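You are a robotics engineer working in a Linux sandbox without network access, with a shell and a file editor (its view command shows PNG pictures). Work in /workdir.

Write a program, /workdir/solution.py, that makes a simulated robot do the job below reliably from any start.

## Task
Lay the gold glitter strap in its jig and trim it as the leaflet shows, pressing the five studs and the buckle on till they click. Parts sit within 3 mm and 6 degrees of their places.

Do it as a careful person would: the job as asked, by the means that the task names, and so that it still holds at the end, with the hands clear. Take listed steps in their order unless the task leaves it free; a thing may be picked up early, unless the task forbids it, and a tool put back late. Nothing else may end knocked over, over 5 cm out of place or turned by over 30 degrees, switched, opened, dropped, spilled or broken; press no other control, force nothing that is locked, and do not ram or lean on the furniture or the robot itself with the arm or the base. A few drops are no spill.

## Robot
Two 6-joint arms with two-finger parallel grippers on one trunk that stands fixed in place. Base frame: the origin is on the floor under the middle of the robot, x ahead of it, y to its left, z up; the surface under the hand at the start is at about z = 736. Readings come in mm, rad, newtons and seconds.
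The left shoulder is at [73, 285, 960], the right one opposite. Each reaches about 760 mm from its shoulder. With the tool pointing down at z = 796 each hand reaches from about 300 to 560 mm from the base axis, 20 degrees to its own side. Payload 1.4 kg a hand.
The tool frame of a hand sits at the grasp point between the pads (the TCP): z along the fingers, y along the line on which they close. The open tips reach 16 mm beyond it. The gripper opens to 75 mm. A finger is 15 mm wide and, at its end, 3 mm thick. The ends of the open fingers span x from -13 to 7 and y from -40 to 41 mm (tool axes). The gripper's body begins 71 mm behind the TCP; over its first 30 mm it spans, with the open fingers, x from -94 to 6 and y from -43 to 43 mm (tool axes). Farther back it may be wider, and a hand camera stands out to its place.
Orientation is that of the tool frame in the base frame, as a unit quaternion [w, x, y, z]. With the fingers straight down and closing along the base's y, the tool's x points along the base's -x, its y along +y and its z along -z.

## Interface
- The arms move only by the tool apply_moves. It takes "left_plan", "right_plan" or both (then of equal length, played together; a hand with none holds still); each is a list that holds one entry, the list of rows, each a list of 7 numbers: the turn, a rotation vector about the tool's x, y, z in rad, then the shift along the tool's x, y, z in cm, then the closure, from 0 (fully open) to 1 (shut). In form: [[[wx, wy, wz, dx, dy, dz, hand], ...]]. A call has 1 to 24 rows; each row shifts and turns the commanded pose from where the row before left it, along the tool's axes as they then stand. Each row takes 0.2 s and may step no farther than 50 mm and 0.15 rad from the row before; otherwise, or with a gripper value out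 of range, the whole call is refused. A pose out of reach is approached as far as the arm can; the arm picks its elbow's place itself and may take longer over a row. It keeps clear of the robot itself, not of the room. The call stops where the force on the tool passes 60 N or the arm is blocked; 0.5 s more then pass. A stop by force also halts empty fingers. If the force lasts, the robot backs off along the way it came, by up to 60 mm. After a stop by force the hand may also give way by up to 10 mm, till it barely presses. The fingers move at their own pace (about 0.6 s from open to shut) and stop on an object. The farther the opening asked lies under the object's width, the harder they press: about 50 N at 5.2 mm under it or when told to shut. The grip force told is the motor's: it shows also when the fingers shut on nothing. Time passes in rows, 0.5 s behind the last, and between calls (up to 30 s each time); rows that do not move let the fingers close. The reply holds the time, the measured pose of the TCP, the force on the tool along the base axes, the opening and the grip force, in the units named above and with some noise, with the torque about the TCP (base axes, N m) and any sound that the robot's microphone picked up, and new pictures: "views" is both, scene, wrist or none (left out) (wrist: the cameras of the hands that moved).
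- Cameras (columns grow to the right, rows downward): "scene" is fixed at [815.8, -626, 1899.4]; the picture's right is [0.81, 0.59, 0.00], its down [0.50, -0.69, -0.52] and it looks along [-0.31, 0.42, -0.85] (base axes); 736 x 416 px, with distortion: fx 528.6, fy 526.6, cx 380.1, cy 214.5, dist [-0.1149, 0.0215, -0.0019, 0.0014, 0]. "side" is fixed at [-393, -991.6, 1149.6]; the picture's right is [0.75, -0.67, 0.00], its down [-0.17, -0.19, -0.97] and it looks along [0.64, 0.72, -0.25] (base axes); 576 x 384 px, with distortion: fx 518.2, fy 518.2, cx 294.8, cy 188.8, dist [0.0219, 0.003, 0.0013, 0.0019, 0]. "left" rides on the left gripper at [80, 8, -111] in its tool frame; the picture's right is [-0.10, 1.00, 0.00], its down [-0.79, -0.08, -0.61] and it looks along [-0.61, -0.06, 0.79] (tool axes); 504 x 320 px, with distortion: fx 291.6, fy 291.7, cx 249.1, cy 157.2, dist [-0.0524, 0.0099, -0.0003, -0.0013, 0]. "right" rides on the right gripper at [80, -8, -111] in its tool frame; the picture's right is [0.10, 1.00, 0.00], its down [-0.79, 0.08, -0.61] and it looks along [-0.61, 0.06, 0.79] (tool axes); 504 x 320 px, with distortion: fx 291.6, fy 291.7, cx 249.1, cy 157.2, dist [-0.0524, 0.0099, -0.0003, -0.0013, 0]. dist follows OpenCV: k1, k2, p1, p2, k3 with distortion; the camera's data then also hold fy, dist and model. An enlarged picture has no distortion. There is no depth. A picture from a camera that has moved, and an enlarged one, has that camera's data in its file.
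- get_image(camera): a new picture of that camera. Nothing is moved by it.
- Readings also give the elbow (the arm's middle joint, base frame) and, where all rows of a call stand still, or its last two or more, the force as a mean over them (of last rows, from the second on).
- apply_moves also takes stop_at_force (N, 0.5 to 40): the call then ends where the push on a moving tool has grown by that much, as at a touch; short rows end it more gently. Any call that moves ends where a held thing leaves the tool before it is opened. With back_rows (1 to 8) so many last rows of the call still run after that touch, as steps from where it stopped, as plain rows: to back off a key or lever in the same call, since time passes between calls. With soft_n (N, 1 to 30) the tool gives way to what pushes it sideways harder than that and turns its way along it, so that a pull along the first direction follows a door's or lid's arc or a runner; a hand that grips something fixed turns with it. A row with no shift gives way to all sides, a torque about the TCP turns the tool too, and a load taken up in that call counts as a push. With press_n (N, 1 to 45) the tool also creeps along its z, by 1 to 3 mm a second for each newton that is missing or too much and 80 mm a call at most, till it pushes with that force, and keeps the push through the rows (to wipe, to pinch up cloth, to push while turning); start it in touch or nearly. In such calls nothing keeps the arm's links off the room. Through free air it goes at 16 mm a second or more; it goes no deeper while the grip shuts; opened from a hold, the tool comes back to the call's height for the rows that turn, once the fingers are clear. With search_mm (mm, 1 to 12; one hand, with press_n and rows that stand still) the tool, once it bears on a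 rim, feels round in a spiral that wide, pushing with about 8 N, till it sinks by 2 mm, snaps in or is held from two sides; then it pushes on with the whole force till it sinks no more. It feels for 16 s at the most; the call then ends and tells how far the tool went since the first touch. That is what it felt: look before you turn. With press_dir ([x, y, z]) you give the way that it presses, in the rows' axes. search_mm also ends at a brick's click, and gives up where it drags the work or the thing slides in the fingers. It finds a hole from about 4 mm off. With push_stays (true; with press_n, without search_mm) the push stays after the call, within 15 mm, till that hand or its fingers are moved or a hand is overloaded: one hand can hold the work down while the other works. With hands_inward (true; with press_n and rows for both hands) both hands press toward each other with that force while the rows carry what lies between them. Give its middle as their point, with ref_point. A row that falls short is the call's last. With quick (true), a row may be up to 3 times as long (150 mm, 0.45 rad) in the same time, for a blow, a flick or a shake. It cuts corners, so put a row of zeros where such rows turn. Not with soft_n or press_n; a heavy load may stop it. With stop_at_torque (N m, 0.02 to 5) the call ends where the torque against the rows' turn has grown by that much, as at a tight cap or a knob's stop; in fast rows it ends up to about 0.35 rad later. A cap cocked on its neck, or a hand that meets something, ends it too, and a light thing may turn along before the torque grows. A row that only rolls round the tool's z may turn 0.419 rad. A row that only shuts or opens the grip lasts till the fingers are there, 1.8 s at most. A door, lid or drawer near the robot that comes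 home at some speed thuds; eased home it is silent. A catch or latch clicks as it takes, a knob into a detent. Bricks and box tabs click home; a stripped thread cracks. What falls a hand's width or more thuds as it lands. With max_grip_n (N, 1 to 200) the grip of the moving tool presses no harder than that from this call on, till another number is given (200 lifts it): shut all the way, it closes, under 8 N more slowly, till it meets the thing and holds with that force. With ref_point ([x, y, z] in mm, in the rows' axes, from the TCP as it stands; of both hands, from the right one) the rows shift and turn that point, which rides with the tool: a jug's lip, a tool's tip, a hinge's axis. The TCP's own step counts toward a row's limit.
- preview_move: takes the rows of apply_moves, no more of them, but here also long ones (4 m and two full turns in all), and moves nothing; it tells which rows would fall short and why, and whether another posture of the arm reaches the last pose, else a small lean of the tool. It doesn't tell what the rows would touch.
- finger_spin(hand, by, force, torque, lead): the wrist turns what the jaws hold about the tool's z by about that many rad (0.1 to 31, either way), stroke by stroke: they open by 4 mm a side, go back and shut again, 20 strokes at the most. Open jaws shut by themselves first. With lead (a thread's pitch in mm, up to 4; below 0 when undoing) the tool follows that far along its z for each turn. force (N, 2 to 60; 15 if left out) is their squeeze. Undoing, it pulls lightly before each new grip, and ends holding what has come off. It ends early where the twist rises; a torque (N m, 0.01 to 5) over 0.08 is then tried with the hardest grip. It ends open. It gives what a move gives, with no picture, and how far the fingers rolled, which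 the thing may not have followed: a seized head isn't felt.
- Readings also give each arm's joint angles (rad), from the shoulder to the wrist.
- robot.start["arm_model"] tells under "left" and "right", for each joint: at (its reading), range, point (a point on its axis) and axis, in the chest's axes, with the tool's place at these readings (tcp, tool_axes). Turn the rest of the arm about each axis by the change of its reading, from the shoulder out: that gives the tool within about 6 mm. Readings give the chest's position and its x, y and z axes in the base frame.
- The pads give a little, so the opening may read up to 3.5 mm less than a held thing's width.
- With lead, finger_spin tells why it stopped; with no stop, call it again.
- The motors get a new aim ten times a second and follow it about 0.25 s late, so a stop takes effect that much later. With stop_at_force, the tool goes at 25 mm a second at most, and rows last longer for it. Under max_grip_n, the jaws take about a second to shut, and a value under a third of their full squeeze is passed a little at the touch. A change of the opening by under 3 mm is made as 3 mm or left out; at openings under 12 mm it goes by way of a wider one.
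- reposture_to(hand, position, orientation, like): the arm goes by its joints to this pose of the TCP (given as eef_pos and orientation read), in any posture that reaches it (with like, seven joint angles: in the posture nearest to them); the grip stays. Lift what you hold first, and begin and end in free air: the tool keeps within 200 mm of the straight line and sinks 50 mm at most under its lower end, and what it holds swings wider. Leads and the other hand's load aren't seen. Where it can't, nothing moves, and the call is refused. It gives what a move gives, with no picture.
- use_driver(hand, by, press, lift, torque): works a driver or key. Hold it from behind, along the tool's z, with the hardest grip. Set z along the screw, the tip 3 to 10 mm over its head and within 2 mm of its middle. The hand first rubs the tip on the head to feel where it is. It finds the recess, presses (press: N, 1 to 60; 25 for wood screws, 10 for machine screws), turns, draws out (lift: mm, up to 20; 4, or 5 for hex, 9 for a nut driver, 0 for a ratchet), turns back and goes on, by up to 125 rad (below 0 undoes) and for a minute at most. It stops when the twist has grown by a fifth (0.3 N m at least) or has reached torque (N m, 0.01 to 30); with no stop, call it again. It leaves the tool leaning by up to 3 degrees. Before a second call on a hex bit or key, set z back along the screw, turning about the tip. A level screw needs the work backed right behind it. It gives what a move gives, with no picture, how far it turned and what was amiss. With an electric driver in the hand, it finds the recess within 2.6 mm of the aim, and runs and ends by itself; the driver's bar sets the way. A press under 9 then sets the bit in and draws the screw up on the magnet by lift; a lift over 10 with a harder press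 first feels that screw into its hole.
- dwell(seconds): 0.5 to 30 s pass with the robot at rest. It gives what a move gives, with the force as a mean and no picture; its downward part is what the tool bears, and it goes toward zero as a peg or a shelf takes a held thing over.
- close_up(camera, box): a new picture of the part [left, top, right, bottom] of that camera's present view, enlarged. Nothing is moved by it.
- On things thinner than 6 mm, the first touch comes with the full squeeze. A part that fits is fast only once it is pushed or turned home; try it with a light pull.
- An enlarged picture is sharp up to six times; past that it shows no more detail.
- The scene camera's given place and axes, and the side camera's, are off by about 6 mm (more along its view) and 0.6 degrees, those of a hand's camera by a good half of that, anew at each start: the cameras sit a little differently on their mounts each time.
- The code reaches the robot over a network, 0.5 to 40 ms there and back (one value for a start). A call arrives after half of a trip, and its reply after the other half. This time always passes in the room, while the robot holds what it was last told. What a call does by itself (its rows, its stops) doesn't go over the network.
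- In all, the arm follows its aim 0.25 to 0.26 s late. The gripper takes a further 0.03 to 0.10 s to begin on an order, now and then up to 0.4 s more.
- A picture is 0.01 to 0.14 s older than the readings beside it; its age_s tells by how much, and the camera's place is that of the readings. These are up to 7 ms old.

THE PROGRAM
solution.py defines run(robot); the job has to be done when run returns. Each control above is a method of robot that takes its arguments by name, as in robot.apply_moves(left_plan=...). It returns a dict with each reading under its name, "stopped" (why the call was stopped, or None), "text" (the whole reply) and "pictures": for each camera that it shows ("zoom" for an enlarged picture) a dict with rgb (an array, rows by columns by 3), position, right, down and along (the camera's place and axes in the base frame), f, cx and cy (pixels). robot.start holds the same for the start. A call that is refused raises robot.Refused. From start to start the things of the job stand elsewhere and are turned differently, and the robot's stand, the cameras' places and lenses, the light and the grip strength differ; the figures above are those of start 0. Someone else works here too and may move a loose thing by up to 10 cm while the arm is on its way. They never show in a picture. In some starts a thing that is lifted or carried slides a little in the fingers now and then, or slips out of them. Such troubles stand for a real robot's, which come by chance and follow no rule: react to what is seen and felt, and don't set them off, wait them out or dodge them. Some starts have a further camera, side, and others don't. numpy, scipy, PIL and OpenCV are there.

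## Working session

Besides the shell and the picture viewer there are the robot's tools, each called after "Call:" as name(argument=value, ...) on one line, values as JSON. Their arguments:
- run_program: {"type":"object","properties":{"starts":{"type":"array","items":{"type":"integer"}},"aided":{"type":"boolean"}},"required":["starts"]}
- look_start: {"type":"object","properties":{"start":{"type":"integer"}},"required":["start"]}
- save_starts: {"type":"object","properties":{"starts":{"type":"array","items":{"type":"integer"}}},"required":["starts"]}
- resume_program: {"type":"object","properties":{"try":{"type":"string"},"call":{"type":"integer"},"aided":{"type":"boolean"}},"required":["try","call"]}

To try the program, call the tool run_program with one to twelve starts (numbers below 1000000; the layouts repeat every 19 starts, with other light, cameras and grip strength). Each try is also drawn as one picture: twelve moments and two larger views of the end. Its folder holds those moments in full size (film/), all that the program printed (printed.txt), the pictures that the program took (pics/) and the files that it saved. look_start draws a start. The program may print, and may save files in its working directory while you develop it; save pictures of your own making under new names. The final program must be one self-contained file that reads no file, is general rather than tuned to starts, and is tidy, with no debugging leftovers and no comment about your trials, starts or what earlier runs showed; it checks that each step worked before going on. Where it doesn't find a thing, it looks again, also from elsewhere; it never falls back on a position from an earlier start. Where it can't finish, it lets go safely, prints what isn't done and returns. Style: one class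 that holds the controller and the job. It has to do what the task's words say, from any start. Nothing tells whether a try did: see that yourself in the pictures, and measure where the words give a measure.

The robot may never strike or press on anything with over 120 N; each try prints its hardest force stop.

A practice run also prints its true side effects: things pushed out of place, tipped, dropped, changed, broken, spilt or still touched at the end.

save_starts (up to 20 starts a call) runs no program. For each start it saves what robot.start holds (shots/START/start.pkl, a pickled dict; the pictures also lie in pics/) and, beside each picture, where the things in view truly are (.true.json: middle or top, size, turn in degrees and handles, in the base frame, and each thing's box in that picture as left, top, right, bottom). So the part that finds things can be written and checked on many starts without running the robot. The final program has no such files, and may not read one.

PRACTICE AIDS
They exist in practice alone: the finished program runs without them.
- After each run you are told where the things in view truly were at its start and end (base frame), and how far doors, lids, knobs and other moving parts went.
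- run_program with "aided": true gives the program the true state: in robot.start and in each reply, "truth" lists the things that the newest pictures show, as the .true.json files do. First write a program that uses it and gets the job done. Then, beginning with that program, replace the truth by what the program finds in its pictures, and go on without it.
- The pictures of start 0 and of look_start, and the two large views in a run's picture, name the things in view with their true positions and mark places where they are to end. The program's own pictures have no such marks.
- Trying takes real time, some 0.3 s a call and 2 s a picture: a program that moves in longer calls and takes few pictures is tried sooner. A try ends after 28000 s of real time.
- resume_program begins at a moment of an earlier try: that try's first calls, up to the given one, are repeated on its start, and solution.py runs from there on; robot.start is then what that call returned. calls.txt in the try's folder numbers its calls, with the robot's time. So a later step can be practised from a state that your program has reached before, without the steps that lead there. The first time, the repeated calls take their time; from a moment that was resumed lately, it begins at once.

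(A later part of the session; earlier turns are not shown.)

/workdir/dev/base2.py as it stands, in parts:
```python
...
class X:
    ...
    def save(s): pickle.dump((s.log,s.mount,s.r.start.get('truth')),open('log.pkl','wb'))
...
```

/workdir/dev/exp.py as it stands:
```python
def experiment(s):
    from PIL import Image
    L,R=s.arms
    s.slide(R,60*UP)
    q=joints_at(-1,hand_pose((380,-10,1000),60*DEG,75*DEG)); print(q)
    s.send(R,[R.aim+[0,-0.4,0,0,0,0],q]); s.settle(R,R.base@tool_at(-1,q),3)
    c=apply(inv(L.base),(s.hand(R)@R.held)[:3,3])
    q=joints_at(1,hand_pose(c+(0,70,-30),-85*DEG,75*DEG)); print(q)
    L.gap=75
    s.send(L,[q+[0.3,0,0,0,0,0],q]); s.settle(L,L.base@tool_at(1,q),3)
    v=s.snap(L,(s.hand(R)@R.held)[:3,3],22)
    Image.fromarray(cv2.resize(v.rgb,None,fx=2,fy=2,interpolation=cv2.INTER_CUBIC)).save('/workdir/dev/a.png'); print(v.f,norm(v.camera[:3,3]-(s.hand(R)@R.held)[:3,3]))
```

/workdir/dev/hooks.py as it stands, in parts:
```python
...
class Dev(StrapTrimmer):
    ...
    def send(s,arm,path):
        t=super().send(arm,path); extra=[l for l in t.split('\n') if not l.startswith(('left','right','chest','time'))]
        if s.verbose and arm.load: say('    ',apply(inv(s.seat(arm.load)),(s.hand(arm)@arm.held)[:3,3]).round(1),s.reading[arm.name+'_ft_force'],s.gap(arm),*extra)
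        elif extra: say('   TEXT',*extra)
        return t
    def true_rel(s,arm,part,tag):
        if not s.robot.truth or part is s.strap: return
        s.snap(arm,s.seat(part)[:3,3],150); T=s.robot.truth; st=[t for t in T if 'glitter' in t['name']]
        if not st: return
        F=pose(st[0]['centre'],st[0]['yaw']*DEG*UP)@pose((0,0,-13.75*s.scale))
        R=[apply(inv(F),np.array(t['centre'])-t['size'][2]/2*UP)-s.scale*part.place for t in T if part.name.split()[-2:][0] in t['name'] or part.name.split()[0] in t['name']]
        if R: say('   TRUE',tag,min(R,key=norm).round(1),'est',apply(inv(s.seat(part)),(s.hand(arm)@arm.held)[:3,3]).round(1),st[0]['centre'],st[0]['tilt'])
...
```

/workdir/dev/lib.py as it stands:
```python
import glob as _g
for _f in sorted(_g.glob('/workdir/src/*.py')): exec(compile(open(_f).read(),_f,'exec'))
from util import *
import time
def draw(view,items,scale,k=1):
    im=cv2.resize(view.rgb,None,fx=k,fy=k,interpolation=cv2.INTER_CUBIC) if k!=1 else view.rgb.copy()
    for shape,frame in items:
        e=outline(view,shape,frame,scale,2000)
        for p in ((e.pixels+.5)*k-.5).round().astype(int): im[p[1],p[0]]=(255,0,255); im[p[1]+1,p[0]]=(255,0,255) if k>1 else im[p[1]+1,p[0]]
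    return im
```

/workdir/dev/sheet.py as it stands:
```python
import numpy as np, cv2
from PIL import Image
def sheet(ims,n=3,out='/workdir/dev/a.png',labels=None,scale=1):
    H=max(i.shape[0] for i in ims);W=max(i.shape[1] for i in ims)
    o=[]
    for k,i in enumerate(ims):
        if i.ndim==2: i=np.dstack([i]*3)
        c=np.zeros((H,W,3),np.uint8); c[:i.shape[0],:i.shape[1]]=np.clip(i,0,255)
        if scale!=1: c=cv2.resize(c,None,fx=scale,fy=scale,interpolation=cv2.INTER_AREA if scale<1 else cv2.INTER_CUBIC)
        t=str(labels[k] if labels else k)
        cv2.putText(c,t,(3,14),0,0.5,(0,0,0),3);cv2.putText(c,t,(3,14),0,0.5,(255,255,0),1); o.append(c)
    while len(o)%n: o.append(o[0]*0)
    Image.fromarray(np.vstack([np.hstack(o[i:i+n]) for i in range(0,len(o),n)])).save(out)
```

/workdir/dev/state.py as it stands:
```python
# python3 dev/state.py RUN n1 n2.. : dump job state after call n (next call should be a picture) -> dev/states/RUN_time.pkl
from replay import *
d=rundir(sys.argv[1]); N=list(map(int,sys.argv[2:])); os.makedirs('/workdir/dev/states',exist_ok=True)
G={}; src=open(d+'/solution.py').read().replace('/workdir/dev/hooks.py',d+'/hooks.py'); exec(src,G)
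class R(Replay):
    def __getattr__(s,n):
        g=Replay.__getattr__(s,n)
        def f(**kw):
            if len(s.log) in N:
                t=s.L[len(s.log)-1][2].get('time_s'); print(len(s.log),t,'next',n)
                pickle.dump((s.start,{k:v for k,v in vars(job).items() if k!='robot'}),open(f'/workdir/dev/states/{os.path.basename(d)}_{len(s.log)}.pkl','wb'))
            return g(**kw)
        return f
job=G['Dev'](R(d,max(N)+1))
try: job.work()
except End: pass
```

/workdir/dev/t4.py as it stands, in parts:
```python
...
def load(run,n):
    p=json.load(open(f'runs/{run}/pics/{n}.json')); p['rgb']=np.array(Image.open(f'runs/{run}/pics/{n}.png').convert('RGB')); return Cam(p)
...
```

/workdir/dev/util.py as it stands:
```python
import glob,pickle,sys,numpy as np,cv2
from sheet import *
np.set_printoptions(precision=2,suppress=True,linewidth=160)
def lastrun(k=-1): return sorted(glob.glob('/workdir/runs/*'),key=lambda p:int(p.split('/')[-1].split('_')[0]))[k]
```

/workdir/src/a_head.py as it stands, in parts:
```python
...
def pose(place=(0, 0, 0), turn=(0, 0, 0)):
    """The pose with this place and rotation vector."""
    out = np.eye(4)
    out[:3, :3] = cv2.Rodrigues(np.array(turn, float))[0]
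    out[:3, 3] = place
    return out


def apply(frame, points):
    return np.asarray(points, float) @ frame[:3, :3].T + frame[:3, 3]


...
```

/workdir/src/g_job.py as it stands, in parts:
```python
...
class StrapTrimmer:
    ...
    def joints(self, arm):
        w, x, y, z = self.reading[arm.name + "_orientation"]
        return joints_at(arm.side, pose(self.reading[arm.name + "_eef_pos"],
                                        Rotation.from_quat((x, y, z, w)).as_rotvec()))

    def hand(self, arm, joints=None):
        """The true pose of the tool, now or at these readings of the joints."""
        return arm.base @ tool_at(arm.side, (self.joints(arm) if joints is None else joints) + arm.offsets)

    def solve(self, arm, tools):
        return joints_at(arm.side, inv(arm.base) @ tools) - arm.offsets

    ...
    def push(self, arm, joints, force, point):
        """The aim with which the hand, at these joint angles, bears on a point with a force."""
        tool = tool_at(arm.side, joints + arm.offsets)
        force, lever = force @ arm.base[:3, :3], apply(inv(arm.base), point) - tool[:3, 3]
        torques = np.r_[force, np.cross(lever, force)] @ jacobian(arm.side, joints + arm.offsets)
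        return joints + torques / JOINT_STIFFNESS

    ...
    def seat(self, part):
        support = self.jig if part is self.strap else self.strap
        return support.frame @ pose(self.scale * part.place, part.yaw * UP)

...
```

```bash
cd /workdir
cat dev/t17.py; python3 dev/t17.py 2>&1 | head -5
```

```text
from lib import *
from replay import rundir
start,L=pickle.load(open(rundir(sys.argv[1])+'/log.pkl','rb'))
np.set_printoptions(formatter={'float':lambda v:f'{v:.0f}'})
aim={}
for h in ('left','right'):
    m=start['arm_model'][h]; aim[h]=pose(m['tcp']+960*UP,Rotation.from_matrix(np.transpose(m['tool_axes'])).as_rotvec())
prev=None
for i,(n,kw,o) in enumerate(L,1):
    if n!='apply_moves': continue
    h='left' if 'left_plan' in kw else 'right'; sd=1 if h=='left' else -1
    for r in kw[h+'_plan'][0]: aim[h]=aim[h]@pose(np.array(r[3:6])*10,r[:3])
    T=pose(o[h+'_eef_pos'],Rotation.from_quat(np.roll(o[h+'_orientation'],-1)).as_rotvec()); q=joints_at(sd,T); qa=joints_at(sd,aim[h])
    if int(sys.argv[2])<=i<=int(sys.argv[3]): print(i,'dcmd',(qa-prev[0])*1e3,'dq',(q-prev[1])*1e3,'lag',(qa-q)*1e3,'cmd',(aim[h][:3,3]%100).round(1).tolist(),(T[:3,3]%100).round(1).tolist())
    prev=qa,q
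Traceback (most recent call last):
  File "/workdir/dev/t17.py", line 3, in <module>
    start,L=pickle.load(open(rundir(sys.argv[1])+'/log.pkl','rb'))
                                    ~~~~~~~~^^^
IndexError: list index out of range
```

```bash
cd /workdir; python3 dev/t17.py 016_start11 395 428;  python3 dev/t17.py 016_start11 479 498
```

```text
395 dcmd [-1 -6 10 -4 0 1] dq [-1 -6 13 -5 1 -1] lag [7 5 16 -8 -1 0] cmd [78.1, 13.1, 93.5] [83.5, 13.5, 99.5]
396 dcmd [3 -6 8 -9 -7 6] dq [3 -2 17 -15 -6 5] lag [7 1 7 -2 -2 1] cmd [78.4, 13.3, 94.0] [82.0, 12.6, 96.0]
397 dcmd [-1 2 -17 14 0 1] dq [-1 3 -17 20 -0 1] lag [7 0 8 -7 -1 0] cmd [79.9, 14.1, 96.9] [82.6, 12.4, 98.8]
398 dcmd [1 -7 8 -12 -3 1] dq [2 -2 6 -10 0 2] lag [7 -5 9 -9 -4 -1] cmd [80.9, 15.0, 98.0] [82.5, 13.4, 98.2]
399 dcmd [-1 2 -10 8 0 1] dq [1 -1 -4 5 -3 -1] lag [5 -2 4 -7 -1 1] cmd [81.9, 15.3, 99.3] [82.8, 13.4, 99.5]
400 dcmd [-1 3 -7 4 0 1] dq [2 2 -7 9 -2 0] lag [3 -1 3 -11 0 1] cmd [82.8, 15.5, 99.8] [82.2, 13.5, 0.3]
401 dcmd [-1 5 -8 4 0 1] dq [-2 -0 -12 4 0 2] lag [3 4 7 -12 -0 1] cmd [84.0, 15.6, 99.7] [85.1, 14.7, 3.3]
402 dcmd [-0 -1 12 -10 0 0] dq [-3 -0 3 -7 -1 -1] lag [6 3 16 -15 1 1] cmd [83.3, 14.9, 97.5] [86.9, 14.0, 2.6]
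403 dcmd [2 -5 16 -11 -0 -2] dq [3 -1 11 -6 -2 -1] lag [6 -1 20 -20 3 -0] cmd [81.2, 14.7, 95.9] [84.7, 13.4, 0.4]
404 dcmd [1 -1 2 -1 -0 -1] dq [0 -5 9 -7 0 2] lag [7 4 13 -14 3 -3] cmd [80.8, 15.0, 95.8] [84.2, 13.2, 0.3]
407 dcmd [2 -4 6 -3 -0 -2] dq [0 -0 -0 0 -0 -0] lag [8 0 19 -17 3 -4] cmd [79.6, 15.0, 95.8] [84.1, 13.3, 0.4]
408 dcmd [1 -2 5 -2 -0 -1] dq [1 -1 2 -1 -0 -3] lag [8 -2 22 -18 3 -2] cmd [78.9, 15.0, 95.8] [83.7, 13.6, 0.3]
409 dcmd [0 -2 4 -2 -0 -0] dq [0 0 0 -0 -0 -2] lag [8 -4 26 -20 3 -0] cmd [78.5, 14.7, 95.9] [83.6, 13.8, 0.2]
410 dcmd [-0 -2 4 -2 0 0] dq [0 -0 -0 0 -0 -0] lag [8 -6 30 -22 3 0] cmd [78.1, 14.3, 96.0] [83.5, 13.9, 0.3]
411 dcmd [-0 -2 4 -2 0 0] dq [1 -4 28 -25 1 -1] lag [6 -4 6 2 1 2] cmd [77.8, 13.9, 96.1] [81.2, 13.0, 95.6]
412 dcmd [-2 -0 -14 14 0 2] dq [-0 1 -11 14 -1 0] lag [5 -6 4 1 3 3] cmd [79.1, 14.1, 99.4] [81.5, 12.7, 97.7]
413 dcmd [-1 2 -11 9 0 1] dq [-2 -2 -8 12 2 4] lag [6 -2 1 -1 1 0] cmd [80.2, 14.5, 1.3] [82.0, 12.3, 0.6]
414 dcmd [0 5 -8 3 -0 -0] dq [0 2 -10 9 0 2] lag [5 1 3 -6 1 -1] cmd [81.0, 15.1, 1.1] [82.6, 13.0, 2.4]
415 dcmd [-0 4 -1 -3 0 0] dq [0 1 2 -5 -1 2] lag [5 3 1 -4 3 -3] cmd [81.3, 15.3, 99.6] [82.9, 13.0, 1.2]
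416 dcmd [0 2 -1 -1 -0 -0] dq [-1 -2 -6 -4 0 1] lag [6 7 6 -2 2 -4] cmd [81.4, 15.5, 99.0] [85.6, 14.6, 3.2]
417 dcmd [1 -5 18 -13 -0 -1] dq [2 2 22 -10 -1 -5] lag [5 -0 2 -5 3 -1] cmd [79.7, 14.5, 97.1] [81.0, 12.2, 97.4]
418 dcmd [-1 4 -16 12 0 1] dq [-3 -1 -15 12 -1 1] lag [7 5 1 -5 4 -1] cmd [81.1, 15.3, 99.2] [83.8, 12.4, 1.4]
421 dcmd [2 0 3 -4 -0 -2] dq [1 -1 -5 0 3 -1] lag [8 6 10 -9 1 -2] cmd [80.4, 15.8, 98.2] [84.5, 14.2, 3.0]
422 dcmd [-0 -3 13 -10 0 0] dq [4 -1 13 -7 -2 -4] lag [4 4 10 -12 3 2] cmd [79.4, 14.8, 96.5] [81.9, 13.9, 0.6]
423 dcmd [-2 1 -1 0 0 2] dq [-1 2 1 -2 -1 1] lag [3 3 8 -10 4 3] cmd [80.2, 14.1, 96.4] [82.0, 13.3, 99.5]
424 dcmd [-1 1 -4 3 0 1] dq [-1 -1 1 -1 2 1] lag [3 5 3 -5 3 3] cmd [81.0, 13.9, 97.1] [82.4, 13.1, 99.7]
425 dcmd [-1 0 -3 3 0 1] dq [0 -0 1 -1 -0 -0] lag [1 5 -1 -1 3 5] cmd [81.4, 13.7, 97.7] [82.2, 13.2, 99.5]
426 dcmd [-1 0 -4 3 0 1] dq [-2 2 -5 6 0 2] lag [2 4 0 -4 3 4] cmd [82.1, 13.5, 98.3] [82.8, 12.3, 0.0]
427 dcmd [0 1 -4 2 -0 -0] dq [0 -1 -4 -4 0 -0] lag [3 6 0 2 3 3] cmd [82.2, 13.9, 98.7] [84.5, 13.9, 1.1]
428 dcmd [0 -5 10 -6 -0 -0] dq [-1 -0 4 -0 1 1] lag [4 1 6 -4 1 2] cmd [81.2, 13.2, 98.3] [83.5, 12.9, 0.2]
479 dcmd [3 17 14 -32 -0 -4] dq [2 20 8 -31 1 -4] lag [5 19 -6 6 3 2] cmd [84.8, 28.0, 95.5] [88.1, 26.9, 1.0]
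480 dcmd [0 -3 6 -3 -0 -0] dq [2 1 3 -1 -2 -2] lag [3 15 -3 4 5 4] cmd [83.7, 27.8, 95.4] [86.8, 27.0, 99.8]
481 dcmd [-1 -2 1 2 0 1] dq [-2 1 2 2 3 2] lag [4 12 -5 4 3 2] cmd [83.6, 27.5, 96.1] [85.8, 26.3, 99.4]
482 dcmd [-0 -1 -4 4 0 0] dq [3 1 -5 5 -1 -3] lag [1 11 -4 3 4 5] cmd [84.2, 27.7, 97.0] [85.9, 27.4, 0.0]
483 dcmd [-2 -0 -2 3 0 2] dq [-2 0 -1 10 2 1] lag [1 10 -4 -3 2 6] cmd [84.7, 27.2, 97.5] [84.7, 26.3, 0.1]
484 dcmd [0 -4 4 -12 -3 3] dq [-1 1 -10 -12 -1 5] lag [3 6 10 -3 -0 4] cmd [86.0, 27.4, 98.0] [90.5, 28.0, 2.2]
485 dcmd [0 -6 16 -10 -0 -0] dq [1 -3 21 -11 -0 -2] lag [2 2 5 -1 -0 5] cmd [83.3, 26.4, 97.1] [85.6, 26.6, 98.9]
486 dcmd [-1 -1 -5 6 0 1] dq [1 -1 0 0 -0 -1] lag [-0 2 -0 5 0 7] cmd [84.0, 26.4, 98.3] [85.4, 27.0, 99.1]
487 dcmd [-2 -1 -5 6 0 2] dq [-2 -2 -1 10 -1 1] lag [1 3 -4 1 1 8] cmd [84.8, 26.1, 99.5] [84.6, 25.5, 99.7]
488 dcmd [1 3 -9 6 -0 -1] dq [1 -1 -4 7 1 3] lag [1 7 -9 -1 1 5] cmd [86.2, 26.9, 0.2] [84.2, 25.7, 0.6]
489 dcmd [-0 5 -9 4 0 0] dq [-0 -1 -9 2 1 -1] lag [1 13 -9 2 -0 6] cmd [87.9, 27.5, 0.3] [87.5, 26.9, 3.2]
490 dcmd [0 2 5 -7 -0 -0] dq [-1 1 -0 -10 -1 1] lag [2 15 -4 5 1 6] cmd [87.2, 27.2, 98.6] [89.7, 27.4, 3.2]
493 dcmd [6 -2 16 -17 -0 -6] dq [5 0 12 -18 2 -6] lag [3 13 1 6 -1 5] cmd [84.0, 28.4, 96.1] [88.0, 29.0, 1.1]
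494 dcmd [0 -3 6 -3 -0 -0] dq [-0 1 0 1 -1 4] lag [3 9 6 1 -0 1] cmd [83.0, 28.1, 95.9] [87.5, 28.6, 0.6]
495 dcmd [1 -2 3 -1 -0 -1] dq [0 -0 8 -2 1 0] lag [3 7 1 2 -2 0] cmd [82.3, 28.1, 95.9] [84.9, 28.0, 99.1]
496 dcmd [-0 1 -7 6 0 0] dq [-0 -1 3 -2 -0 -2] lag [4 10 -8 10 -2 3] cmd [83.4, 28.5, 97.0] [84.7, 27.7, 99.1]
497 dcmd [0 1 -8 7 -0 -0] dq [2 2 -12 15 -0 -1] lag [2 9 -4 2 -1 4] cmd [84.6, 29.1, 98.1] [85.5, 28.8, 0.8]
498 dcmd [-1 2 -3 1 0 1] dq [-1 2 -4 1 1 7] lag [2 9 -3 2 -2 -2] cmd [85.3, 29.0, 98.0] [86.2, 28.7, 0.9]
```

```bash
cd /workdir && cat > dev/exp.py <<'E'
def experiment(s):
    arm=[a for a in s.arms if a.load][0]; part=arm.load; seat=s.seat(part); H=s.hand(arm); c0=(H@arm.held)[:3,3]
    rel=lambda: apply(inv(seat),(s.hand(arm)@arm.held)[:3,3]).round(1)
    aim=lambda p: s.solve(arm,pose(apply(seat,p)-c0)@H)
    fz=lambda: s.reading[arm.name+'_ft_force'][2]
    rng=np.random.default_rng(0)
    for off in [(0,0),(0,0),(0,0),(0,-1.5),(0,-1.5),(1.5,-1.5),(1.5,0),(0,-3),(-1.5,-3)]:
        s.send(arm,[arm.aim+aim((0,0,22))-aim((0,0,0)),aim((*off,24))-0.02*np.eye(6)[0],aim((*off,24))]); top=rel()
        s.send(arm,[aim((*off,z)) for z in (19,14,9,4,-1,-4)]); print(off,top,rel(),fz(),end=' ')
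        base=arm.aim.copy(); q=s.joints(arm); pt=(s.hand(arm)@arm.held)[:3,3]
        for F in (1,2,3,4.5):
            if rel()[2]<4.5: break
            P=[]
            for a in np.arange(4)*np.pi/2:
                s.send(arm,[base+s.push(arm,q,F*np.array([np.cos(b),np.sin(b),0]),pt)-q for b in (a-np.pi/4,a)]); P.append(rel())
            print('\n    F',F,*P,fz(),end='')
        s.send(arm,[base]); print(' end',rel())
    s.true_rel(arm,part,''); print(TR)
E
echo 016_start11_430 > dev/queue.txt
```

```text
(no output)
```

Call:
resume_program(try="016_start11", call=430, aided=true)

```text
start 11: the program ran to its end; ended at 635 s after 72 calls; force stops 0; side effects: wj trim teal0 is still touched; picture: runs/019_start11/film.png
truly, at the start (base frame, mm): glitter strap middle [270.0, 237.0, 770.0], turned 136.0 degrees; large petal ring middle [455.0, 119.0, 748.0], turned -151.0 degrees; small petal ring middle [307.0, -295.0, 748.0], turned 176.0 degrees; yellow bead stud middle [438.0, -170.0, 750.0], turned 165.0 degrees; teal jewel stud middle [327.0, 21.0, 750.0], turned 133.0 degrees; teal jewel stud middle [507.0, -55.0, 750.0], turned -87.0 degrees; red jewel stud middle [282.0, -75.0, 750.0], turned 148.0 degrees; red jewel stud middle [340.0, -165.0, 750.0], turned -134.0 degrees; trim buckle middle [456.0, -57.0, 748.0], turned 144.0 degrees; strap leaflet middle [652.0, -49.0, 886.0], turned -88.0 degrees
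truly, at the end (base frame, mm): glitter strap middle [388.0, -20.0, 780.0], turned -89.0 degrees; large petal ring middle [389.0, -35.0, 775.0], turned 78.0 degrees; small petal ring middle [389.0, -34.0, 783.0], turned 170.0 degrees; yellow bead stud middle [389.0, -35.0, 795.0], turned 44.0 degrees; teal jewel stud middle [360.0, 1.0, 776.0], turned -31.0 degrees; teal jewel stud middle [507.0, -55.0, 750.0], turned -87.0 degrees; red jewel stud middle [282.0, -75.0, 750.0], turned 148.0 degrees; red jewel stud middle [340.0, -165.0, 750.0], turned -134.0 degrees; trim buckle middle [456.0, -57.0, 748.0], turned 144.0 degrees; strap leaflet middle [652.0, -49.0, 886.0], turned -88.0 degrees
016_start11_430
(0, 0) [ 4.  -1.6 18.8] [-1.7  4.8  8.4] 3.8 
    F 1 [0.8 5.5 8.2] [-0.2  6.   8.4] [-1.9  4.5  8.3] [-1.6  4.2  8.4] 3.5
    F 2 [2.4 4.2 8.2] [1.5 6.1 8.2] [-11.7   8.1   8.5] [-7.5 -2.   5.1] 2.7
    F 3 [-3.9 -0.5  4.5] [-5.3 12.9  5.1] [-21.    8.9   6.3] [ -7.2 -10.7   4.5] 1.1
    F 4.5 [ 18.4 -16.8   1.9] [13.  -5.5  1.7] [-15.6  -4.9   2.1] [  1.8 -31.2   1.8] 0.8 end [  2.8 -23.8   0.8]
(0, 0) [  5.  -18.   20.3] [  4.8 -23.2   6.7] 1.5 
    F 1 [  5.1 -23.9   2.2] [  5.  -23.6   1.7] [  4.3 -23.7   1.7] [  4.6 -24.    1.3] 1.1 end [  4.9 -23.9   1. ]
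(0, 0) [  5.1 -17.2  22. ] [  4.7 -23.4   5.4] 1.4 
    F 1 [  6.3 -23.8   0.9] [  5.9 -23.5   0.9] [  5.  -23.9   1. ] [  4.9 -24.2   1.3] -0.3 end [  5.3 -23.8   0.5]
(0, -1.5) [  5.6 -17.8  21.6] [  5.7 -23.3   4.9] 0.4 
    F 1 [  6.3 -24.    2.3] [  6.4 -23.6   1.5] [  5.  -23.9   1.7] [  5.  -24.4   1.7] -0.2 end [  5.3 -24.1   1.4]
(0, -1.5) [  6.  -18.5  19.7] [  5.7 -23.7   3.4] 2.2  end [  5.7 -23.7   3.6]
(1.5, -1.5) [  6.  -18.8  19. ] [  6.2 -23.5   4.6] 1.9 
    F 1 [  6.7 -24.1   2.5] [  6.7 -23.5   1.2] [  6.  -24.2   1.4] [  6.1 -24.5   1.6] 1.0 end [  6.4 -24.3   1.3]
(1.5, 0) [  5.8 -18.2  20. ] [  6.2 -23.    7. ] 2.1 
    F 1 [  7.3 -23.9   2. ] [  7.1 -23.5   1.4] [  6.5 -23.9   0.9] [  6.6 -24.3   0.8] 0.2 end [  6.5 -23.7   0.9]
(0, -3) [  5.7 -18.6  20.2] [  6.  -23.6   4.6] 1.6 
    F 1 [  6.6 -23.9   2.7] [  6.5 -23.8   0.6] [  5.2 -24.2   0.8] [  5.2 -24.3   0.2] 0.2 end [  5.6 -24.   -0.2]
(-1.5, -3) [  4.8 -18.4  20.9] [  4.7 -23.4   5.5] 0.0 
    F 1 [  5.7 -24.    2.9] [  5.4 -23.9   1. ] [  4.  -24.1   0.7] [  4.1 -24.5   0.5] 1.6 end [  4.1 -23.9   0.4]
['72 TRUE [ 4.5 -27.6 -1.2] est [ 4.1 -23.9 0.4] [388.0, -20.0, 780.0] 0']
real 733 cpu 1
```

```bash
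cd /workdir; sed -i "s/^prev=None/if len(sys.argv)>4:\n    for a in pickle.load(open(f'\/workdir\/dev\/states\/{sys.argv[4]}.pkl','rb'))[1]['arms']: aim[a.name]=tool_at(a.side,a.aim)\nprev=(0,0)/" dev/t17.py; sed -i "s/(T\[:3,3\]%100).round(1).tolist())/(T[:3,3]%100).round(1).tolist(),*[l for l in o['text'].split('\\\\n') if not l.startswith(('left','right','chest','time'))])/" dev/t17.py; python3 dev/t17.py 019_start11 1 26 016_start11_430
```

```text
1 dcmd [702 877 1220 987 -13 -821] dq [697 885 1229 986 -15 -825] lag [4 -8 -9 1 2 4] cmd [83.4, 12.6, 15.5] [82.1, 8.7, 10.1]
2 dcmd [1 41 40 -82 -0 -1] dq [1 7 27 -74 1 1] lag [4 27 4 -7 1 2] cmd [83.3, 12.9, 87.4] [87.7, 14.4, 0.0]
3 dcmd [-4 1 3 16 -14 4] dq [-5 7 -12 15 -1 5] lag [4 21 19 -6 -12 2] cmd [82.3, 6.4, 86.1] [88.7, 12.0, 99.7]
4 dcmd [0 -3 -6 -36 3 -5] dq [2 -4 7 -9 -1 -3] lag [3 22 6 -33 -8 0] cmd [90.6, 14.5, 88.3] [89.0, 13.0, 0.0]
5 dcmd [8 0 1 5 26 -4] dq [3 1 0 -0 6 1] lag [8 22 7 -28 12 -4] cmd [84.2, 19.5, 88.8] [87.5, 14.6, 99.9]
6 dcmd [-0 3 6 36 -3 5] dq [1 -0 0 2 -1 2] lag [7 26 13 7 11 -1] cmd [76.0, 11.4, 86.7] [87.2, 14.3, 0.0]
7 dcmd [-12 1 2 11 -40 8] dq [-5 0 1 9 -4 1] lag [1 26 14 9 -25 6] cmd [81.3, 99.9, 85.0] [87.5, 10.4, 99.7]
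8 dcmd [1 -6 -12 -73 6 -10] dq [-1 -3 5 -11 -1 -3] lag [2 23 -3 -52 -18 -1] cmd [97.9, 15.9, 89.4] [89.2, 11.3, 99.8]
9 dcmd [16 1 2 9 52 -7] dq [10 3 -5 -34 26 -3] lag [8 21 4 -9 8 -5] cmd [85.0, 26.0, 90.4] [90.4, 24.0, 0.4]
10 dcmd [-1 6 12 73 -6 10] dq [5 7 4 30 3 1] lag [2 20 12 34 -1 4] cmd [68.8, 9.8, 86.1] [81.0, 19.8, 96.6]
11 dcmd [-20 1 1 6 -66 12] dq [-5 2 -2 5 -8 1] lag [-13 19 15 35 -59 14] cmd [80.3, 93.3, 84.0] [82.7, 16.4, 96.0]
12 dcmd [1 -9 -18 -109 9 -15] dq [-5 -1 -8 -32 -27 -4] lag [-7 10 5 -42 -22 3] cmd [5.3, 17.3, 90.8] [95.2, 18.3, 97.0]
13 dcmd [24 1 2 14 77 -11] dq [14 -1 2 -29 45 -7] lag [2 13 5 1 11 -1] cmd [85.8, 32.5, 92.1] [90.5, 33.0, 98.4]
14 dcmd [-1 9 18 109 -9 15] dq [-1 2 11 76 9 3] lag [1 20 12 33 -8 11] cmd [61.6, 8.2, 85.7] [72.8, 19.2, 95.8]
15 dcmd [-30 1 2 10 -99 17] dq [-15 2 13 61 -53 19] lag [-13 19 1 -17 -54 9] cmd [78.6, 83.5, 82.7] [68.4, 94.7, 92.4]
16 dcmd [2 -14 -27 -163 14 -23] dq [-4 -4 -0 -44 -4 -1] lag [-7 9 -26 -137 -36 -13] cmd [16.4, 19.4, 93.1] [78.8, 0.2, 92.7]
17 dcmd [35 2 3 21 116 -16] dq [23 1 -2 -68 63 -21] lag [5 10 -20 -48 17 -8] cmd [86.8, 42.3, 94.9] [77.8, 27.4, 93.8]
18 dcmd [-2 14 27 163 -14 23] dq [4 6 8 105 7 14] lag [-2 18 -1 10 -4 1] cmd [50.9, 5.7, 85.5] [53.8, 10.0, 92.3]
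19 dcmd [-17 -8 -15 -92 -51 -3] dq [-6 3 -8 -11 -15 -0] lag [-12 7 -9 -71 -39 -2] cmd [83.3, 12.9, 87.4] [60.9, 9.3, 91.5]
20 dcmd [-1 -41 -40 82 0 1] dq [-10 -29 -30 49 -7 0] lag [-3 -5 -20 -38 -32 -1] cmd [83.4, 12.6, 15.5] [66.7, 7.0, 11.1]
21 dcmd [1 41 40 -82 -0 -1] dq [6 21 22 -29 5 -2] lag [-8 16 -1 -92 -38 -0] cmd [83.3, 12.9, 87.4] [61.7, 7.3, 97.3]
22 dcmd [-4 1 3 16 -14 4] dq [2 1 15 -20 -3 2] lag [-14 16 -14 -56 -50 2] cmd [82.2, 6.5, 86.1] [60.9, 7.1, 92.9]
23 dcmd [0 -3 -6 -36 3 -5] dq [0 0 1 -3 -1 -0] lag [-14 12 -21 -89 -45 -2] cmd [90.4, 14.4, 88.3] [61.2, 7.2, 92.4]
24 dcmd [7 0 1 4 26 -4] dq [0 2 -2 1 3 -0] lag [-6 11 -18 -86 -22 -6] cmd [84.3, 19.4, 88.8] [61.1, 7.8, 92.4]
25 dcmd [-0 3 6 36 -3 5] dq [0 2 -2 2 -0 -0] lag [-7 12 -10 -53 -25 -1] cmd [76.2, 11.4, 86.6] [60.8, 7.6, 91.9]
26 dcmd [-4 -2 -3 -20 -11 -1] dq [-1 -0 1 -1 -0 1] lag [-10 10 -15 -71 -36 -2] cmd [83.3, 12.9, 87.4] [60.9, 7.3, 91.6]
```

```bash
cd /workdir; ls runs/019_start11/film runs/019_start11/pics; python3 - <<'E'
import sys; sys.path.insert(0,'dev')
from util import *
from PIL import Image
f=np.array(Image.open('runs/019_start11/film.png').convert('RGB'))[600:]
Image.fromarray(f).save('dev/a.png')
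E
```

```text
runs/019_start11/film:
00_555s.png
01_555s.png
02_585s.png
03_585s.png
04_585s.png
05_585s.png
06_616s.png
07_616s.png
08_616s.png
09_616s.png
10_635s.png
11_635s.png

runs/019_start11/pics:
475_zoom.json
475_zoom.png
549_zoom.json
549_zoom.png
```

View /workdir/dev/a.png

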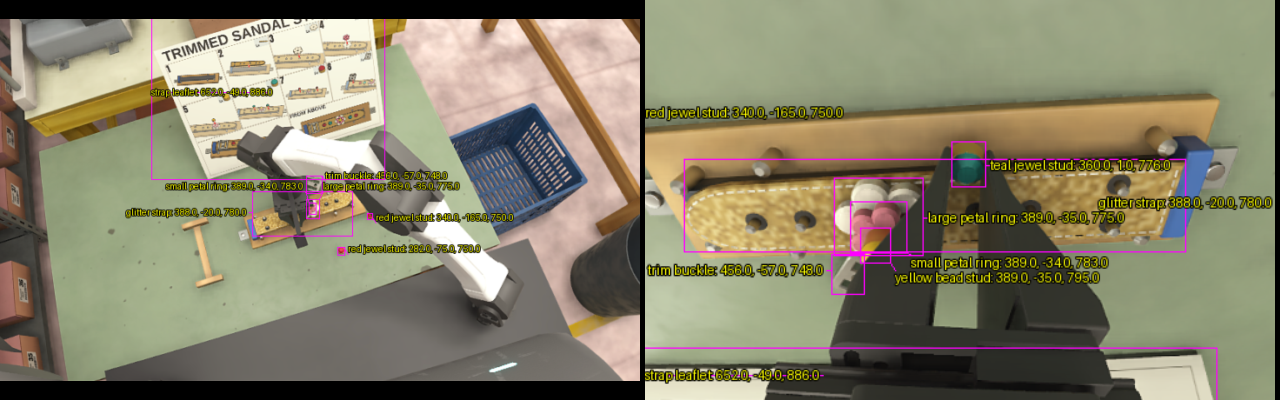

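```bash
cd /workdir; python3 - <<'E'
import pickle
s,L=pickle.load(open('/workdir/runs/019_start11/log.pkl','rb'))
for i in list(range(0,3))+list(range(10,30)):
    o=L[i][2]; print(i+1,o['time_s'],o['right_eef_pos'],o['right_ft_force'],o['right_wrist_torque'],o['right_joint angles'],o['right_orientation'])
E
```

```text
1 557.1 [382.1, 8.7, 810.1] [1.2, 0.4, -0.6] [-0.01, -0.01, 0.0] [0.696, 0.885, 0.0, 1.229, 0.984, 1.585, 0.824] [0.02, 0.064, 0.998, 0.009]
2 558.9 [387.7, 14.4, 800.0] [-1.1, -2.1, 3.8] [0.01, -0.01, 0.0] [0.698, 0.892, 0.0, 1.255, 0.913, 1.585, 0.824] [0.034, 0.063, 0.997, 0.023]
3 559.8 [388.7, 12.0, 799.7] [-0.1, -0.2, 2.2] [0.02, 0.01, -0.02] [0.695, 0.899, 0.0, 1.246, 0.927, 1.587, 0.82] [0.031, 0.063, 0.997, 0.019]
11 567.5 [382.7, 16.4, 796.0] [-3.6, 1.3, 1.8] [-0.02, 0.03, -0.03] [0.703, 0.904, 0.0, 1.255, 0.916, 1.567, 0.824] [0.023, 0.06, 0.998, 0.024]
12 568.8 [395.2, 18.3, 797.0] [1.6, 0.7, 3.0] [-0.06, 0.16, 0.05] [0.698, 0.902, 0.0, 1.246, 0.885, 1.595, 0.827] [0.047, 0.065, 0.996, 0.028]
13 569.8 [390.5, 33.0, 798.4] [2.5, 0.9, 0.1] [-0.01, -0.03, 0.06] [0.712, 0.902, 0.0, 1.248, 0.855, 1.55, 0.834] [0.041, 0.06, 0.996, 0.054]
14 571.1 [372.8, 19.2, 795.8] [0.2, 0.6, 1.1] [0.02, -0.01, -0.05] [0.712, 0.906, 0.0, 1.257, 0.935, 1.541, 0.831] [0.006, 0.059, 0.998, 0.026]
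15 572.5 [368.4, -5.3, 792.4] [-3.5, 0.7, 1.9] [0.0, 0.06, 0.0] [0.696, 0.906, 0.0, 1.274, 0.993, 1.593, 0.81] [-0.003, 0.057, 0.998, -0.019]
16 573.8 [378.8, 0.2, 792.7] [-4.4, -2.7, 4.2] [-0.03, 0.06, 0.04] [0.693, 0.902, 0.0, 1.271, 0.951, 1.599, 0.813] [0.016, 0.06, 0.998, -0.004]
17 575.0 [377.8, 27.4, 793.8] [1.3, -0.7, 1.0] [-0.1, 0.1, -0.04] [0.716, 0.902, 0.0, 1.267, 0.885, 1.536, 0.833] [0.019, 0.058, 0.997, 0.043]
18 576.3 [353.8, 10.0, 792.3] [-1.9, -1.0, 0.8] [0.06, 0.05, -0.01] [0.721, 0.909, 0.0, 1.276, 0.99, 1.529, 0.82] [-0.026, 0.05, 0.998, 0.004]
19 577.3 [360.9, 9.3, 791.5] [-3.9, 0.4, 1.1] [0.04, 0.0, 0.04] [0.714, 0.909, 0.0, 1.272, 0.974, 1.545, 0.82] [-0.015, 0.053, 0.998, 0.004]
20 578.6 [366.7, 7.0, 811.1] [-0.5, 0.0, 0.2] [0.0, 0.0, -0.03] [0.703, 0.883, 0.0, 1.239, 1.026, 1.552, 0.822] [-0.009, 0.058, 0.998, 0.005]
21 580.4 [361.7, 7.3, 797.3] [-3.8, 0.6, 1.5] [-0.05, 0.12, -0.03] [0.71, 0.902, 0.0, 1.262, 0.995, 1.545, 0.822] [-0.016, 0.056, 0.998, 0.002]
22 581.3 [360.9, 7.1, 792.9] [-2.7, 1.5, 0.5] [-0.02, 0.1, 0.01] [0.712, 0.906, 0.0, 1.276, 0.979, 1.55, 0.82] [-0.014, 0.054, 0.998, 0.002]
23 582.3 [361.2, 7.2, 792.4] [-4.5, -1.0, 0.4] [-0.06, 0.13, 0.03] [0.712, 0.906, 0.0, 1.278, 0.974, 1.55, 0.82] [-0.013, 0.054, 0.998, 0.002]
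24 583.2 [361.1, 7.8, 792.4] [-3.6, -0.9, 0.3] [-0.03, 0.09, -0.03] [0.712, 0.906, 0.0, 1.278, 0.974, 1.546, 0.822] [-0.014, 0.054, 0.998, 0.003]
25 584.2 [360.8, 7.6, 791.9] [-1.0, 1.7, 1.1] [-0.08, 0.08, 0.0] [0.712, 0.906, 0.0, 1.278, 0.974, 1.546, 0.82] [-0.015, 0.054, 0.998, 0.002]
26 584.9 [360.9, 7.3, 791.6] [-5.2, -1.6, 0.6] [0.03, 0.1, 0.0] [0.712, 0.908, 0.0, 1.278, 0.974, 1.546, 0.82] [-0.015, 0.054, 0.998, 0.002]
27 586.3 [367.5, 6.9, 812.8] [-0.4, 0.9, -0.2] [0.06, 0.02, -0.03] [0.703, 0.88, 0.0, 1.237, 1.028, 1.553, 0.819] [-0.007, 0.058, 0.998, 0.006]
28 588.0 [361.4, 7.3, 796.1] [-5.9, -3.2, 1.4] [-0.05, 0.09, 0.0] [0.71, 0.897, 0.0, 1.276, 0.983, 1.545, 0.819] [-0.014, 0.055, 0.998, 0.005]
29 589.0 [361.1, 5.9, 791.5] [-4.5, 1.1, -0.3] [0.03, 0.05, -0.01] [0.71, 0.904, 0.0, 1.285, 0.97, 1.548, 0.82] [-0.014, 0.055, 0.998, 0.002]
30 590.0 [361.4, 6.2, 791.6] [-5.0, -1.0, 1.4] [-0.01, 0.09, 0.02] [0.71, 0.904, 0.0, 1.285, 0.97, 1.55, 0.82] [-0.014, 0.055, 0.998, 0.003]
```

```bash
cd /workdir; python3 - <<'E'
import sys; sys.path.insert(0,'dev')
from util import *
from PIL import Image
a=np.array(Image.open('runs/019_start11/pics/549_zoom.png').convert('RGB'))
b=np.array(Image.open('runs/019_start11/film/11_635s.png').convert('RGB')); print(b.shape)
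g=lambda a:(255*(a/255.)**.6).astype(np.uint8)
sheet([cv2.resize(g(a),None,fx=1.6,fy=1.6,interpolation=cv2.INTER_CUBIC),cv2.resize(g(b[140:270,270:420]),None,fx=4,fy=4,interpolation=cv2.INTER_CUBIC)],2)
E
```

```text
(400, 640, 3)
```

View /workdir/dev/a.png

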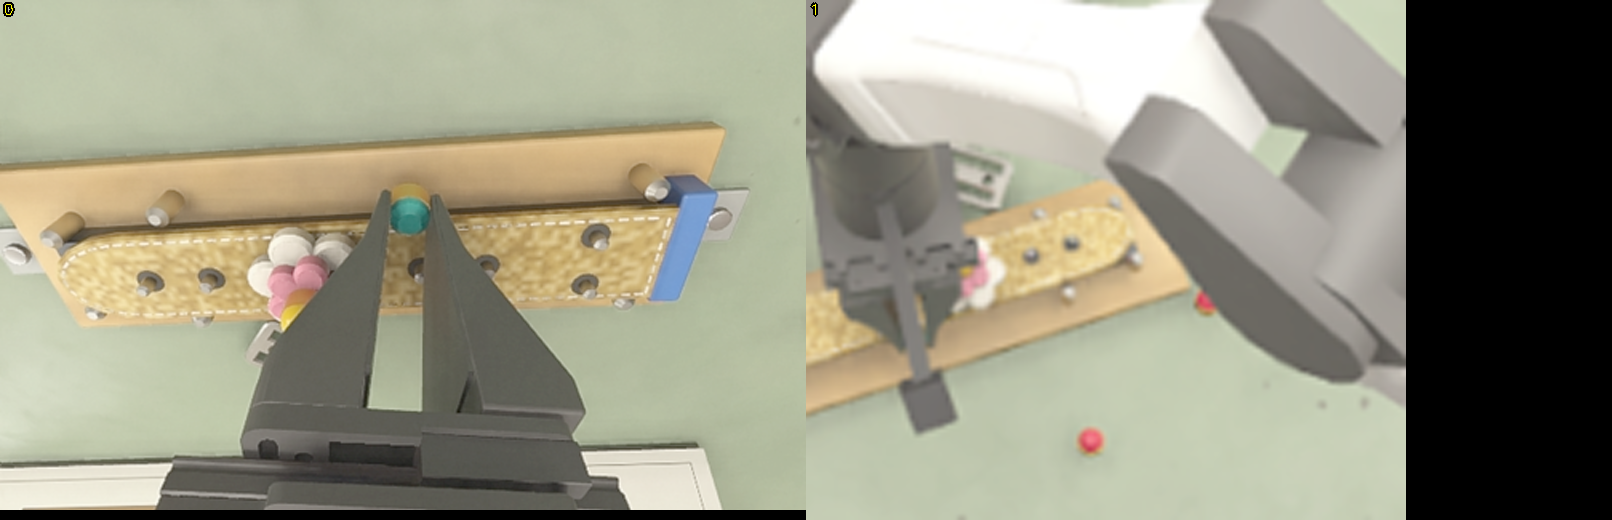

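```bash
cd /workdir && cat > dev/exp.py <<'E'
def experiment(s):
    arm=[a for a in s.arms if a.load][0]; part=arm.load; seat=s.seat(part); H=s.hand(arm); c0=(H@arm.held)[:3,3]
    rel=lambda: apply(inv(seat),(s.hand(arm)@arm.held)[:3,3]).round(1)
    aim=lambda p: s.solve(arm,pose(apply(seat,p)-c0)@H)
    show=lambda t: print(t,rel(),((arm.aim-s.joints(arm))*1e3).round(),s.reading[arm.name+'_ft_force'],s.reading[arm.name+'_wrist_torque'])
    off=(0,0)
    s.send(arm,[arm.aim+aim((0,0,22))-aim((0,0,0)),aim((*off,24))-0.02*np.eye(6)[0],aim((*off,24))]); show('top')
    s.send(arm,[aim((*off,z)) for z in (19,14,9,4,-1,-4)]); show('down')
    base=arm.aim.copy(); q=s.joints(arm); pt=(s.hand(arm)@arm.held)[:3,3]
    for F in (1,2,3,4.5):
        for a in np.arange(4)*np.pi/2:
            s.send(arm,[base+s.push(arm,q,F*np.array([np.cos(b),np.sin(b),0]),pt)-q for b in (a-np.pi/4,a)])
        show(F)
    s.send(arm,[base]*6); show('base')
    for z in (10,20,30,40,50,70,50,30,20):
        s.send(arm,[aim((0,0,z))]*8); show(z)
E
echo 016_start11_430 > dev/queue.txt
```

```text
(no output)
```

Call:
resume_program(try="016_start11", call=430, aided=true)

```text
start 11: the program ran to its end; ended at 599 s after 28 calls; force stops 0; side effects: wj trim teal0 is still touched; picture: runs/020_start11/film.png
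truly, at the start (base frame, mm): glitter strap middle [270.0, 237.0, 770.0], turned 136.0 degrees; large petal ring middle [455.0, 119.0, 748.0], turned -151.0 degrees; small petal ring middle [307.0, -295.0, 748.0], turned 176.0 degrees; yellow bead stud middle [438.0, -170.0, 750.0], turned 165.0 degrees; teal jewel stud middle [327.0, 21.0, 750.0], turned 133.0 degrees; teal jewel stud middle [507.0, -55.0, 750.0], turned -87.0 degrees; red jewel stud middle [282.0, -75.0, 750.0], turned 148.0 degrees; red jewel stud middle [340.0, -165.0, 750.0], turned -134.0 degrees; trim buckle middle [456.0, -57.0, 748.0], turned 144.0 degrees; strap leaflet middle [652.0, -49.0, 886.0], turned -88.0 degrees
truly, at the end (base frame, mm): glitter strap middle [386.0, -23.0, 780.0], turned -88.0 degrees; large petal ring middle [387.0, -38.0, 775.0], turned 78.0 degrees; small petal ring middle [387.0, -37.0, 783.0], turned 171.0 degrees; yellow bead stud middle [387.0, -37.0, 795.0], turned 44.0 degrees; teal jewel stud middle [387.0, 8.0, 805.0], turned -32.0 degrees; teal jewel stud middle [507.0, -55.0, 750.0], turned -87.0 degrees; red jewel stud middle [282.0, -75.0, 750.0], turned 148.0 degrees; red jewel stud middle [340.0, -165.0, 750.0], turned -134.0 degrees; trim buckle middle [456.0, -57.0, 748.0], turned 144.0 degrees; strap leaflet middle [652.0, -49.0, 886.0], turned -88.0 degrees
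016_start11_430
top [ 2.9 -0.6 20.1] [ 4. -4. -9.  5.  0.  2.] [2.9, 1.7, -0.5] [-0.03, -0.03, -0.01]
down [-1.   4.7  8.4] [  5.  26.   6. -10.   1.   1.] [0.8, -0.7, 3.9] [-0.01, -0.01, -0.02]
1 [-1.7  3.5  8.3] [ 8. 25. 12.  6.  6. -1.] [0.3, -0.5, 4.1] [-0.07, 0.01, 0.03]
2 [-5.7 -0.3  8.6] [ 5. 25. 18. 23.  4.  3.] [3.6, 2.2, 4.6] [-0.06, -0.01, 0.04]
3 [-3.2 -4.6  8.5] [ 9. 26. 21. 27. 11. -1.] [0.8, -1.0, 5.9] [-0.01, -0.06, -0.03]
4.5 [-26.3   4.1   6.4] [  3.  27.  18. 150. -13.  21.] [4.8, 5.0, 1.8] [0.02, -0.02, -0.01]
base [-7.3  3.9  5.8] [-6. 19.  8.  4.  0. 14.] [-1.6, -0.2, 1.6] [0.09, -0.02, 0.0]
10 [-5.   1.6  7.4] [-4. -1. -8. 27. -4. 13.] [-1.4, -0.3, -2.2] [0.03, -0.06, -0.04]
20 [-0.4 -4.2 13.7] [ -5. -11.  -7.   4.  -2.  11.] [0.1, 0.5, -1.2] [0.01, 0.0, -0.06]
30 [ 0.2 -4.7 23.8] [ -5.  -7. -14.   7.  -2.  11.] [-1.1, 0.4, -2.4] [0.06, -0.01, -0.05]
40 [-0.1 -4.6 33.6] [ -5.  -8. -14.   7.  -2.  11.] [0.1, 0.4, -1.7] [0.04, -0.02, -0.01]
50 [ 0.3 -4.1 42.9] [ -4.  -8. -16.  10.  -2.  10.] [-0.4, 0.1, -2.1] [0.04, 0.0, -0.04]
70 [ 0.5 -3.3 62.8] [ -2.  -9. -15.  10.  -2.   8.] [-0.3, -0.4, -1.6] [0.03, -0.01, -0.02]
50 [-2.5 -0.9 53.5] [-4.  7.  2. -4. -3.  8.] [2.3, 0.7, -0.3] [-0.02, -0.03, -0.04]
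30 [-1.9  1.  37.1] [-1. 19. -4.  1. -2.  7.] [-1.2, -0.6, 0.4] [0.05, 0.0, -0.03]
20 [-2.8  1.4 29.3] [-2. 19.  6. -9. -1.  8.] [0.2, 1.1, 1.5] [0.0, 0.03, -0.04]
real 876 cpu 1
```

```bash
cd /workdir && cat > dev/exp.py <<'E'
def experiment(s):
    arm=[a for a in s.arms if a.load][0]; part=arm.load; seat=s.seat(part); H=s.hand(arm); c0=(H@arm.held)[:3,3]
    rel=lambda: apply(inv(seat),(s.hand(arm)@arm.held)[:3,3]).round(1)
    aim=lambda p: s.solve(arm,pose(apply(seat,p)-c0)@H)
    show=lambda t: print(t,rel(),((arm.aim-s.joints(arm))*1e3).round())
    for p in [(0,0,50),(0,-45,50),(3,-45,14),(3,-20,18),(3,-10,18),(3,0,18),(10,0,18),(17,0,18),(24,0,18),(0,0,18),(-10,-27,14),(0,-27,12),(8,-27,12),(16,-27,12),(24,-27,12)]:
        s.send(arm,[aim(p)]*3); show(p)
E
echo 016_start11_430 > dev/queue.txt
```

```text
(no output)
```

Call:
resume_program(try="016_start11", call=430, aided=true)

```text
start 11: the program ran to its end; ended at 580 s after 15 calls; force stops 0; side effects: wj trim teal0 is still touched; picture: runs/021_start11/film.png
truly, at the start (base frame, mm): glitter strap middle [270.0, 237.0, 770.0], turned 136.0 degrees; large petal ring middle [455.0, 119.0, 748.0], turned -151.0 degrees; small petal ring middle [307.0, -295.0, 748.0], turned 176.0 degrees; yellow bead stud middle [438.0, -170.0, 750.0], turned 165.0 degrees; teal jewel stud middle [327.0, 21.0, 750.0], turned 133.0 degrees; teal jewel stud middle [507.0, -55.0, 750.0], turned -87.0 degrees; red jewel stud middle [282.0, -75.0, 750.0], turned 148.0 degrees; red jewel stud middle [340.0, -165.0, 750.0], turned -134.0 degrees; trim buckle middle [456.0, -57.0, 748.0], turned 144.0 degrees; strap leaflet middle [652.0, -49.0, 886.0], turned -88.0 degrees
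truly, at the end (base frame, mm): glitter strap middle [386.0, -23.0, 780.0], turned -88.0 degrees; large petal ring middle [387.0, -37.0, 775.0], turned 92.0 degrees; small petal ring middle [387.0, -38.0, 783.0], turned 176.0 degrees; yellow bead stud middle [387.0, -37.0, 795.0], turned 44.0 degrees; teal jewel stud middle [358.0, -19.0, 785.0], turned -31.0 degrees; teal jewel stud middle [507.0, -55.0, 750.0], turned -87.0 degrees; red jewel stud middle [282.0, -75.0, 750.0], turned 148.0 degrees; red jewel stud middle [340.0, -165.0, 750.0], turned -134.0 degrees; trim buckle middle [456.0, -57.0, 748.0], turned 144.0 degrees; strap leaflet middle [652.0, -49.0, 886.0], turned -88.0 degrees
016_start11_430
(0, 0, 50) [ 2.7 -1.6 43. ] [  2.  -7. -17.  13.   0.  -0.]
(0, -45, 50) [  1.9 -43.9  48.4] [  5. -11.  11.  -9.  -1.  -7.]
(3, -45, 14) [  1.3 -41.9  22.5] [ 3. 18.  6. -7. -1. -3.]
(3, -20, 18) [  1.4 -19.7  22.7] [ -2.  19. -12.   9.  -0.   6.]
(3, -10, 18) [ 0.6 -8.8 23.7] [-2. 17. -6.  5.  0.  6.]
(3, 0, 18) [ 1.6  2.1 23.3] [ 0. 18. -9. 10.  1.  4.]
(10, 0, 18) [ 8.5  1.  19.6] [-1. -1.  8. -5. -1.  5.]
(17, 0, 18) [17.5 -0.8 14.3] [ -0. -11.   4.  -2.   1.   4.]
(24, 0, 18) [22.7  1.1 14.6] [ -1. -12.   7.   4.  -0.   5.]
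(0, 0, 18) [ 1.3  2.4 23.4] [  6.  21. -15.  11.  -1.  -8.]
(-10, -27, 14) [ -9.5 -26.6  10.1] [  2. -16.  12.  -5.  -1.  -4.]
(0, -27, 12) [ -1.1 -28.6   9.3] [ -4. -12.   9.  -6.  -1.   6.]
(8, -27, 12) [  6.7 -28.7   9.2] [ -4. -12.   8.  -5.  -2.   6.]
(16, -27, 12) [ 15.1 -28.1   8.1] [ -2. -14.   7.  -2.  -2.   4.]
(24, -27, 12) [ 23.5 -28.1   9.6] [-1. -8.  4. -2. -1.  8.]
real 951 cpu 1
```

```bash
cd /workdir; python3 - <<'E'
import pickle,numpy as np
s,L=pickle.load(open('/workdir/runs/019_start11/log.pkl','rb'))
O=[l[2] for l in L[19:] if l[0]=='apply_moves']
for name,c in (('top',lambda z:z>805),('mid',lambda z:794<z<805),('low',lambda z:z<794)):
    A=np.array([o['right_ft_force']+o['right_wrist_torque'] for o in O if c(o['right_eef_pos'][2])]); print(name,len(A),A.mean(0).round(2),A.std(0).round(2))
for i in (14,15,16,17,18,19): print([k for k in L[i][2] if not k.startswith(('left_','right_','chest'))],L[i][2]['stopped'],len(L[i][1]['right_plan'][0]))
E
```

```text
top 8 [-0.45  0.61 -0.45  0.03  0.02  0.01] [1.76 1.52 0.39 0.03 0.02 0.03]
mid 9 [-3.42 -0.62  1.36 -0.06  0.09 -0.  ] [1.39 1.4  0.7  0.02 0.02 0.03]
low 35 [-3.27 -0.45  0.7  -0.03  0.07  0.  ] [2.6  2.26 0.59 0.04 0.04 0.02]
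['stopped', 'text', 'time_s', "right joints allow a turn about the tool's z of", 'truth', 'pictures'] None 4
['stopped', 'text', 'time_s', "right joints allow a turn about the tool's z of", 'truth', 'pictures'] None 4
['stopped', 'text', 'time_s', "right joints allow a turn about the tool's z of", 'truth', 'pictures'] None 3
['stopped', 'text', 'time_s', "right joints allow a turn about the tool's z of", 'truth', 'pictures'] None 4
['stopped', 'text', 'time_s', "right joints allow a turn about the tool's z of", 'truth', 'pictures'] None 2
['stopped', 'text', 'time_s', "right joints allow a turn about the tool's z of", 'truth', 'pictures'] None 4
```

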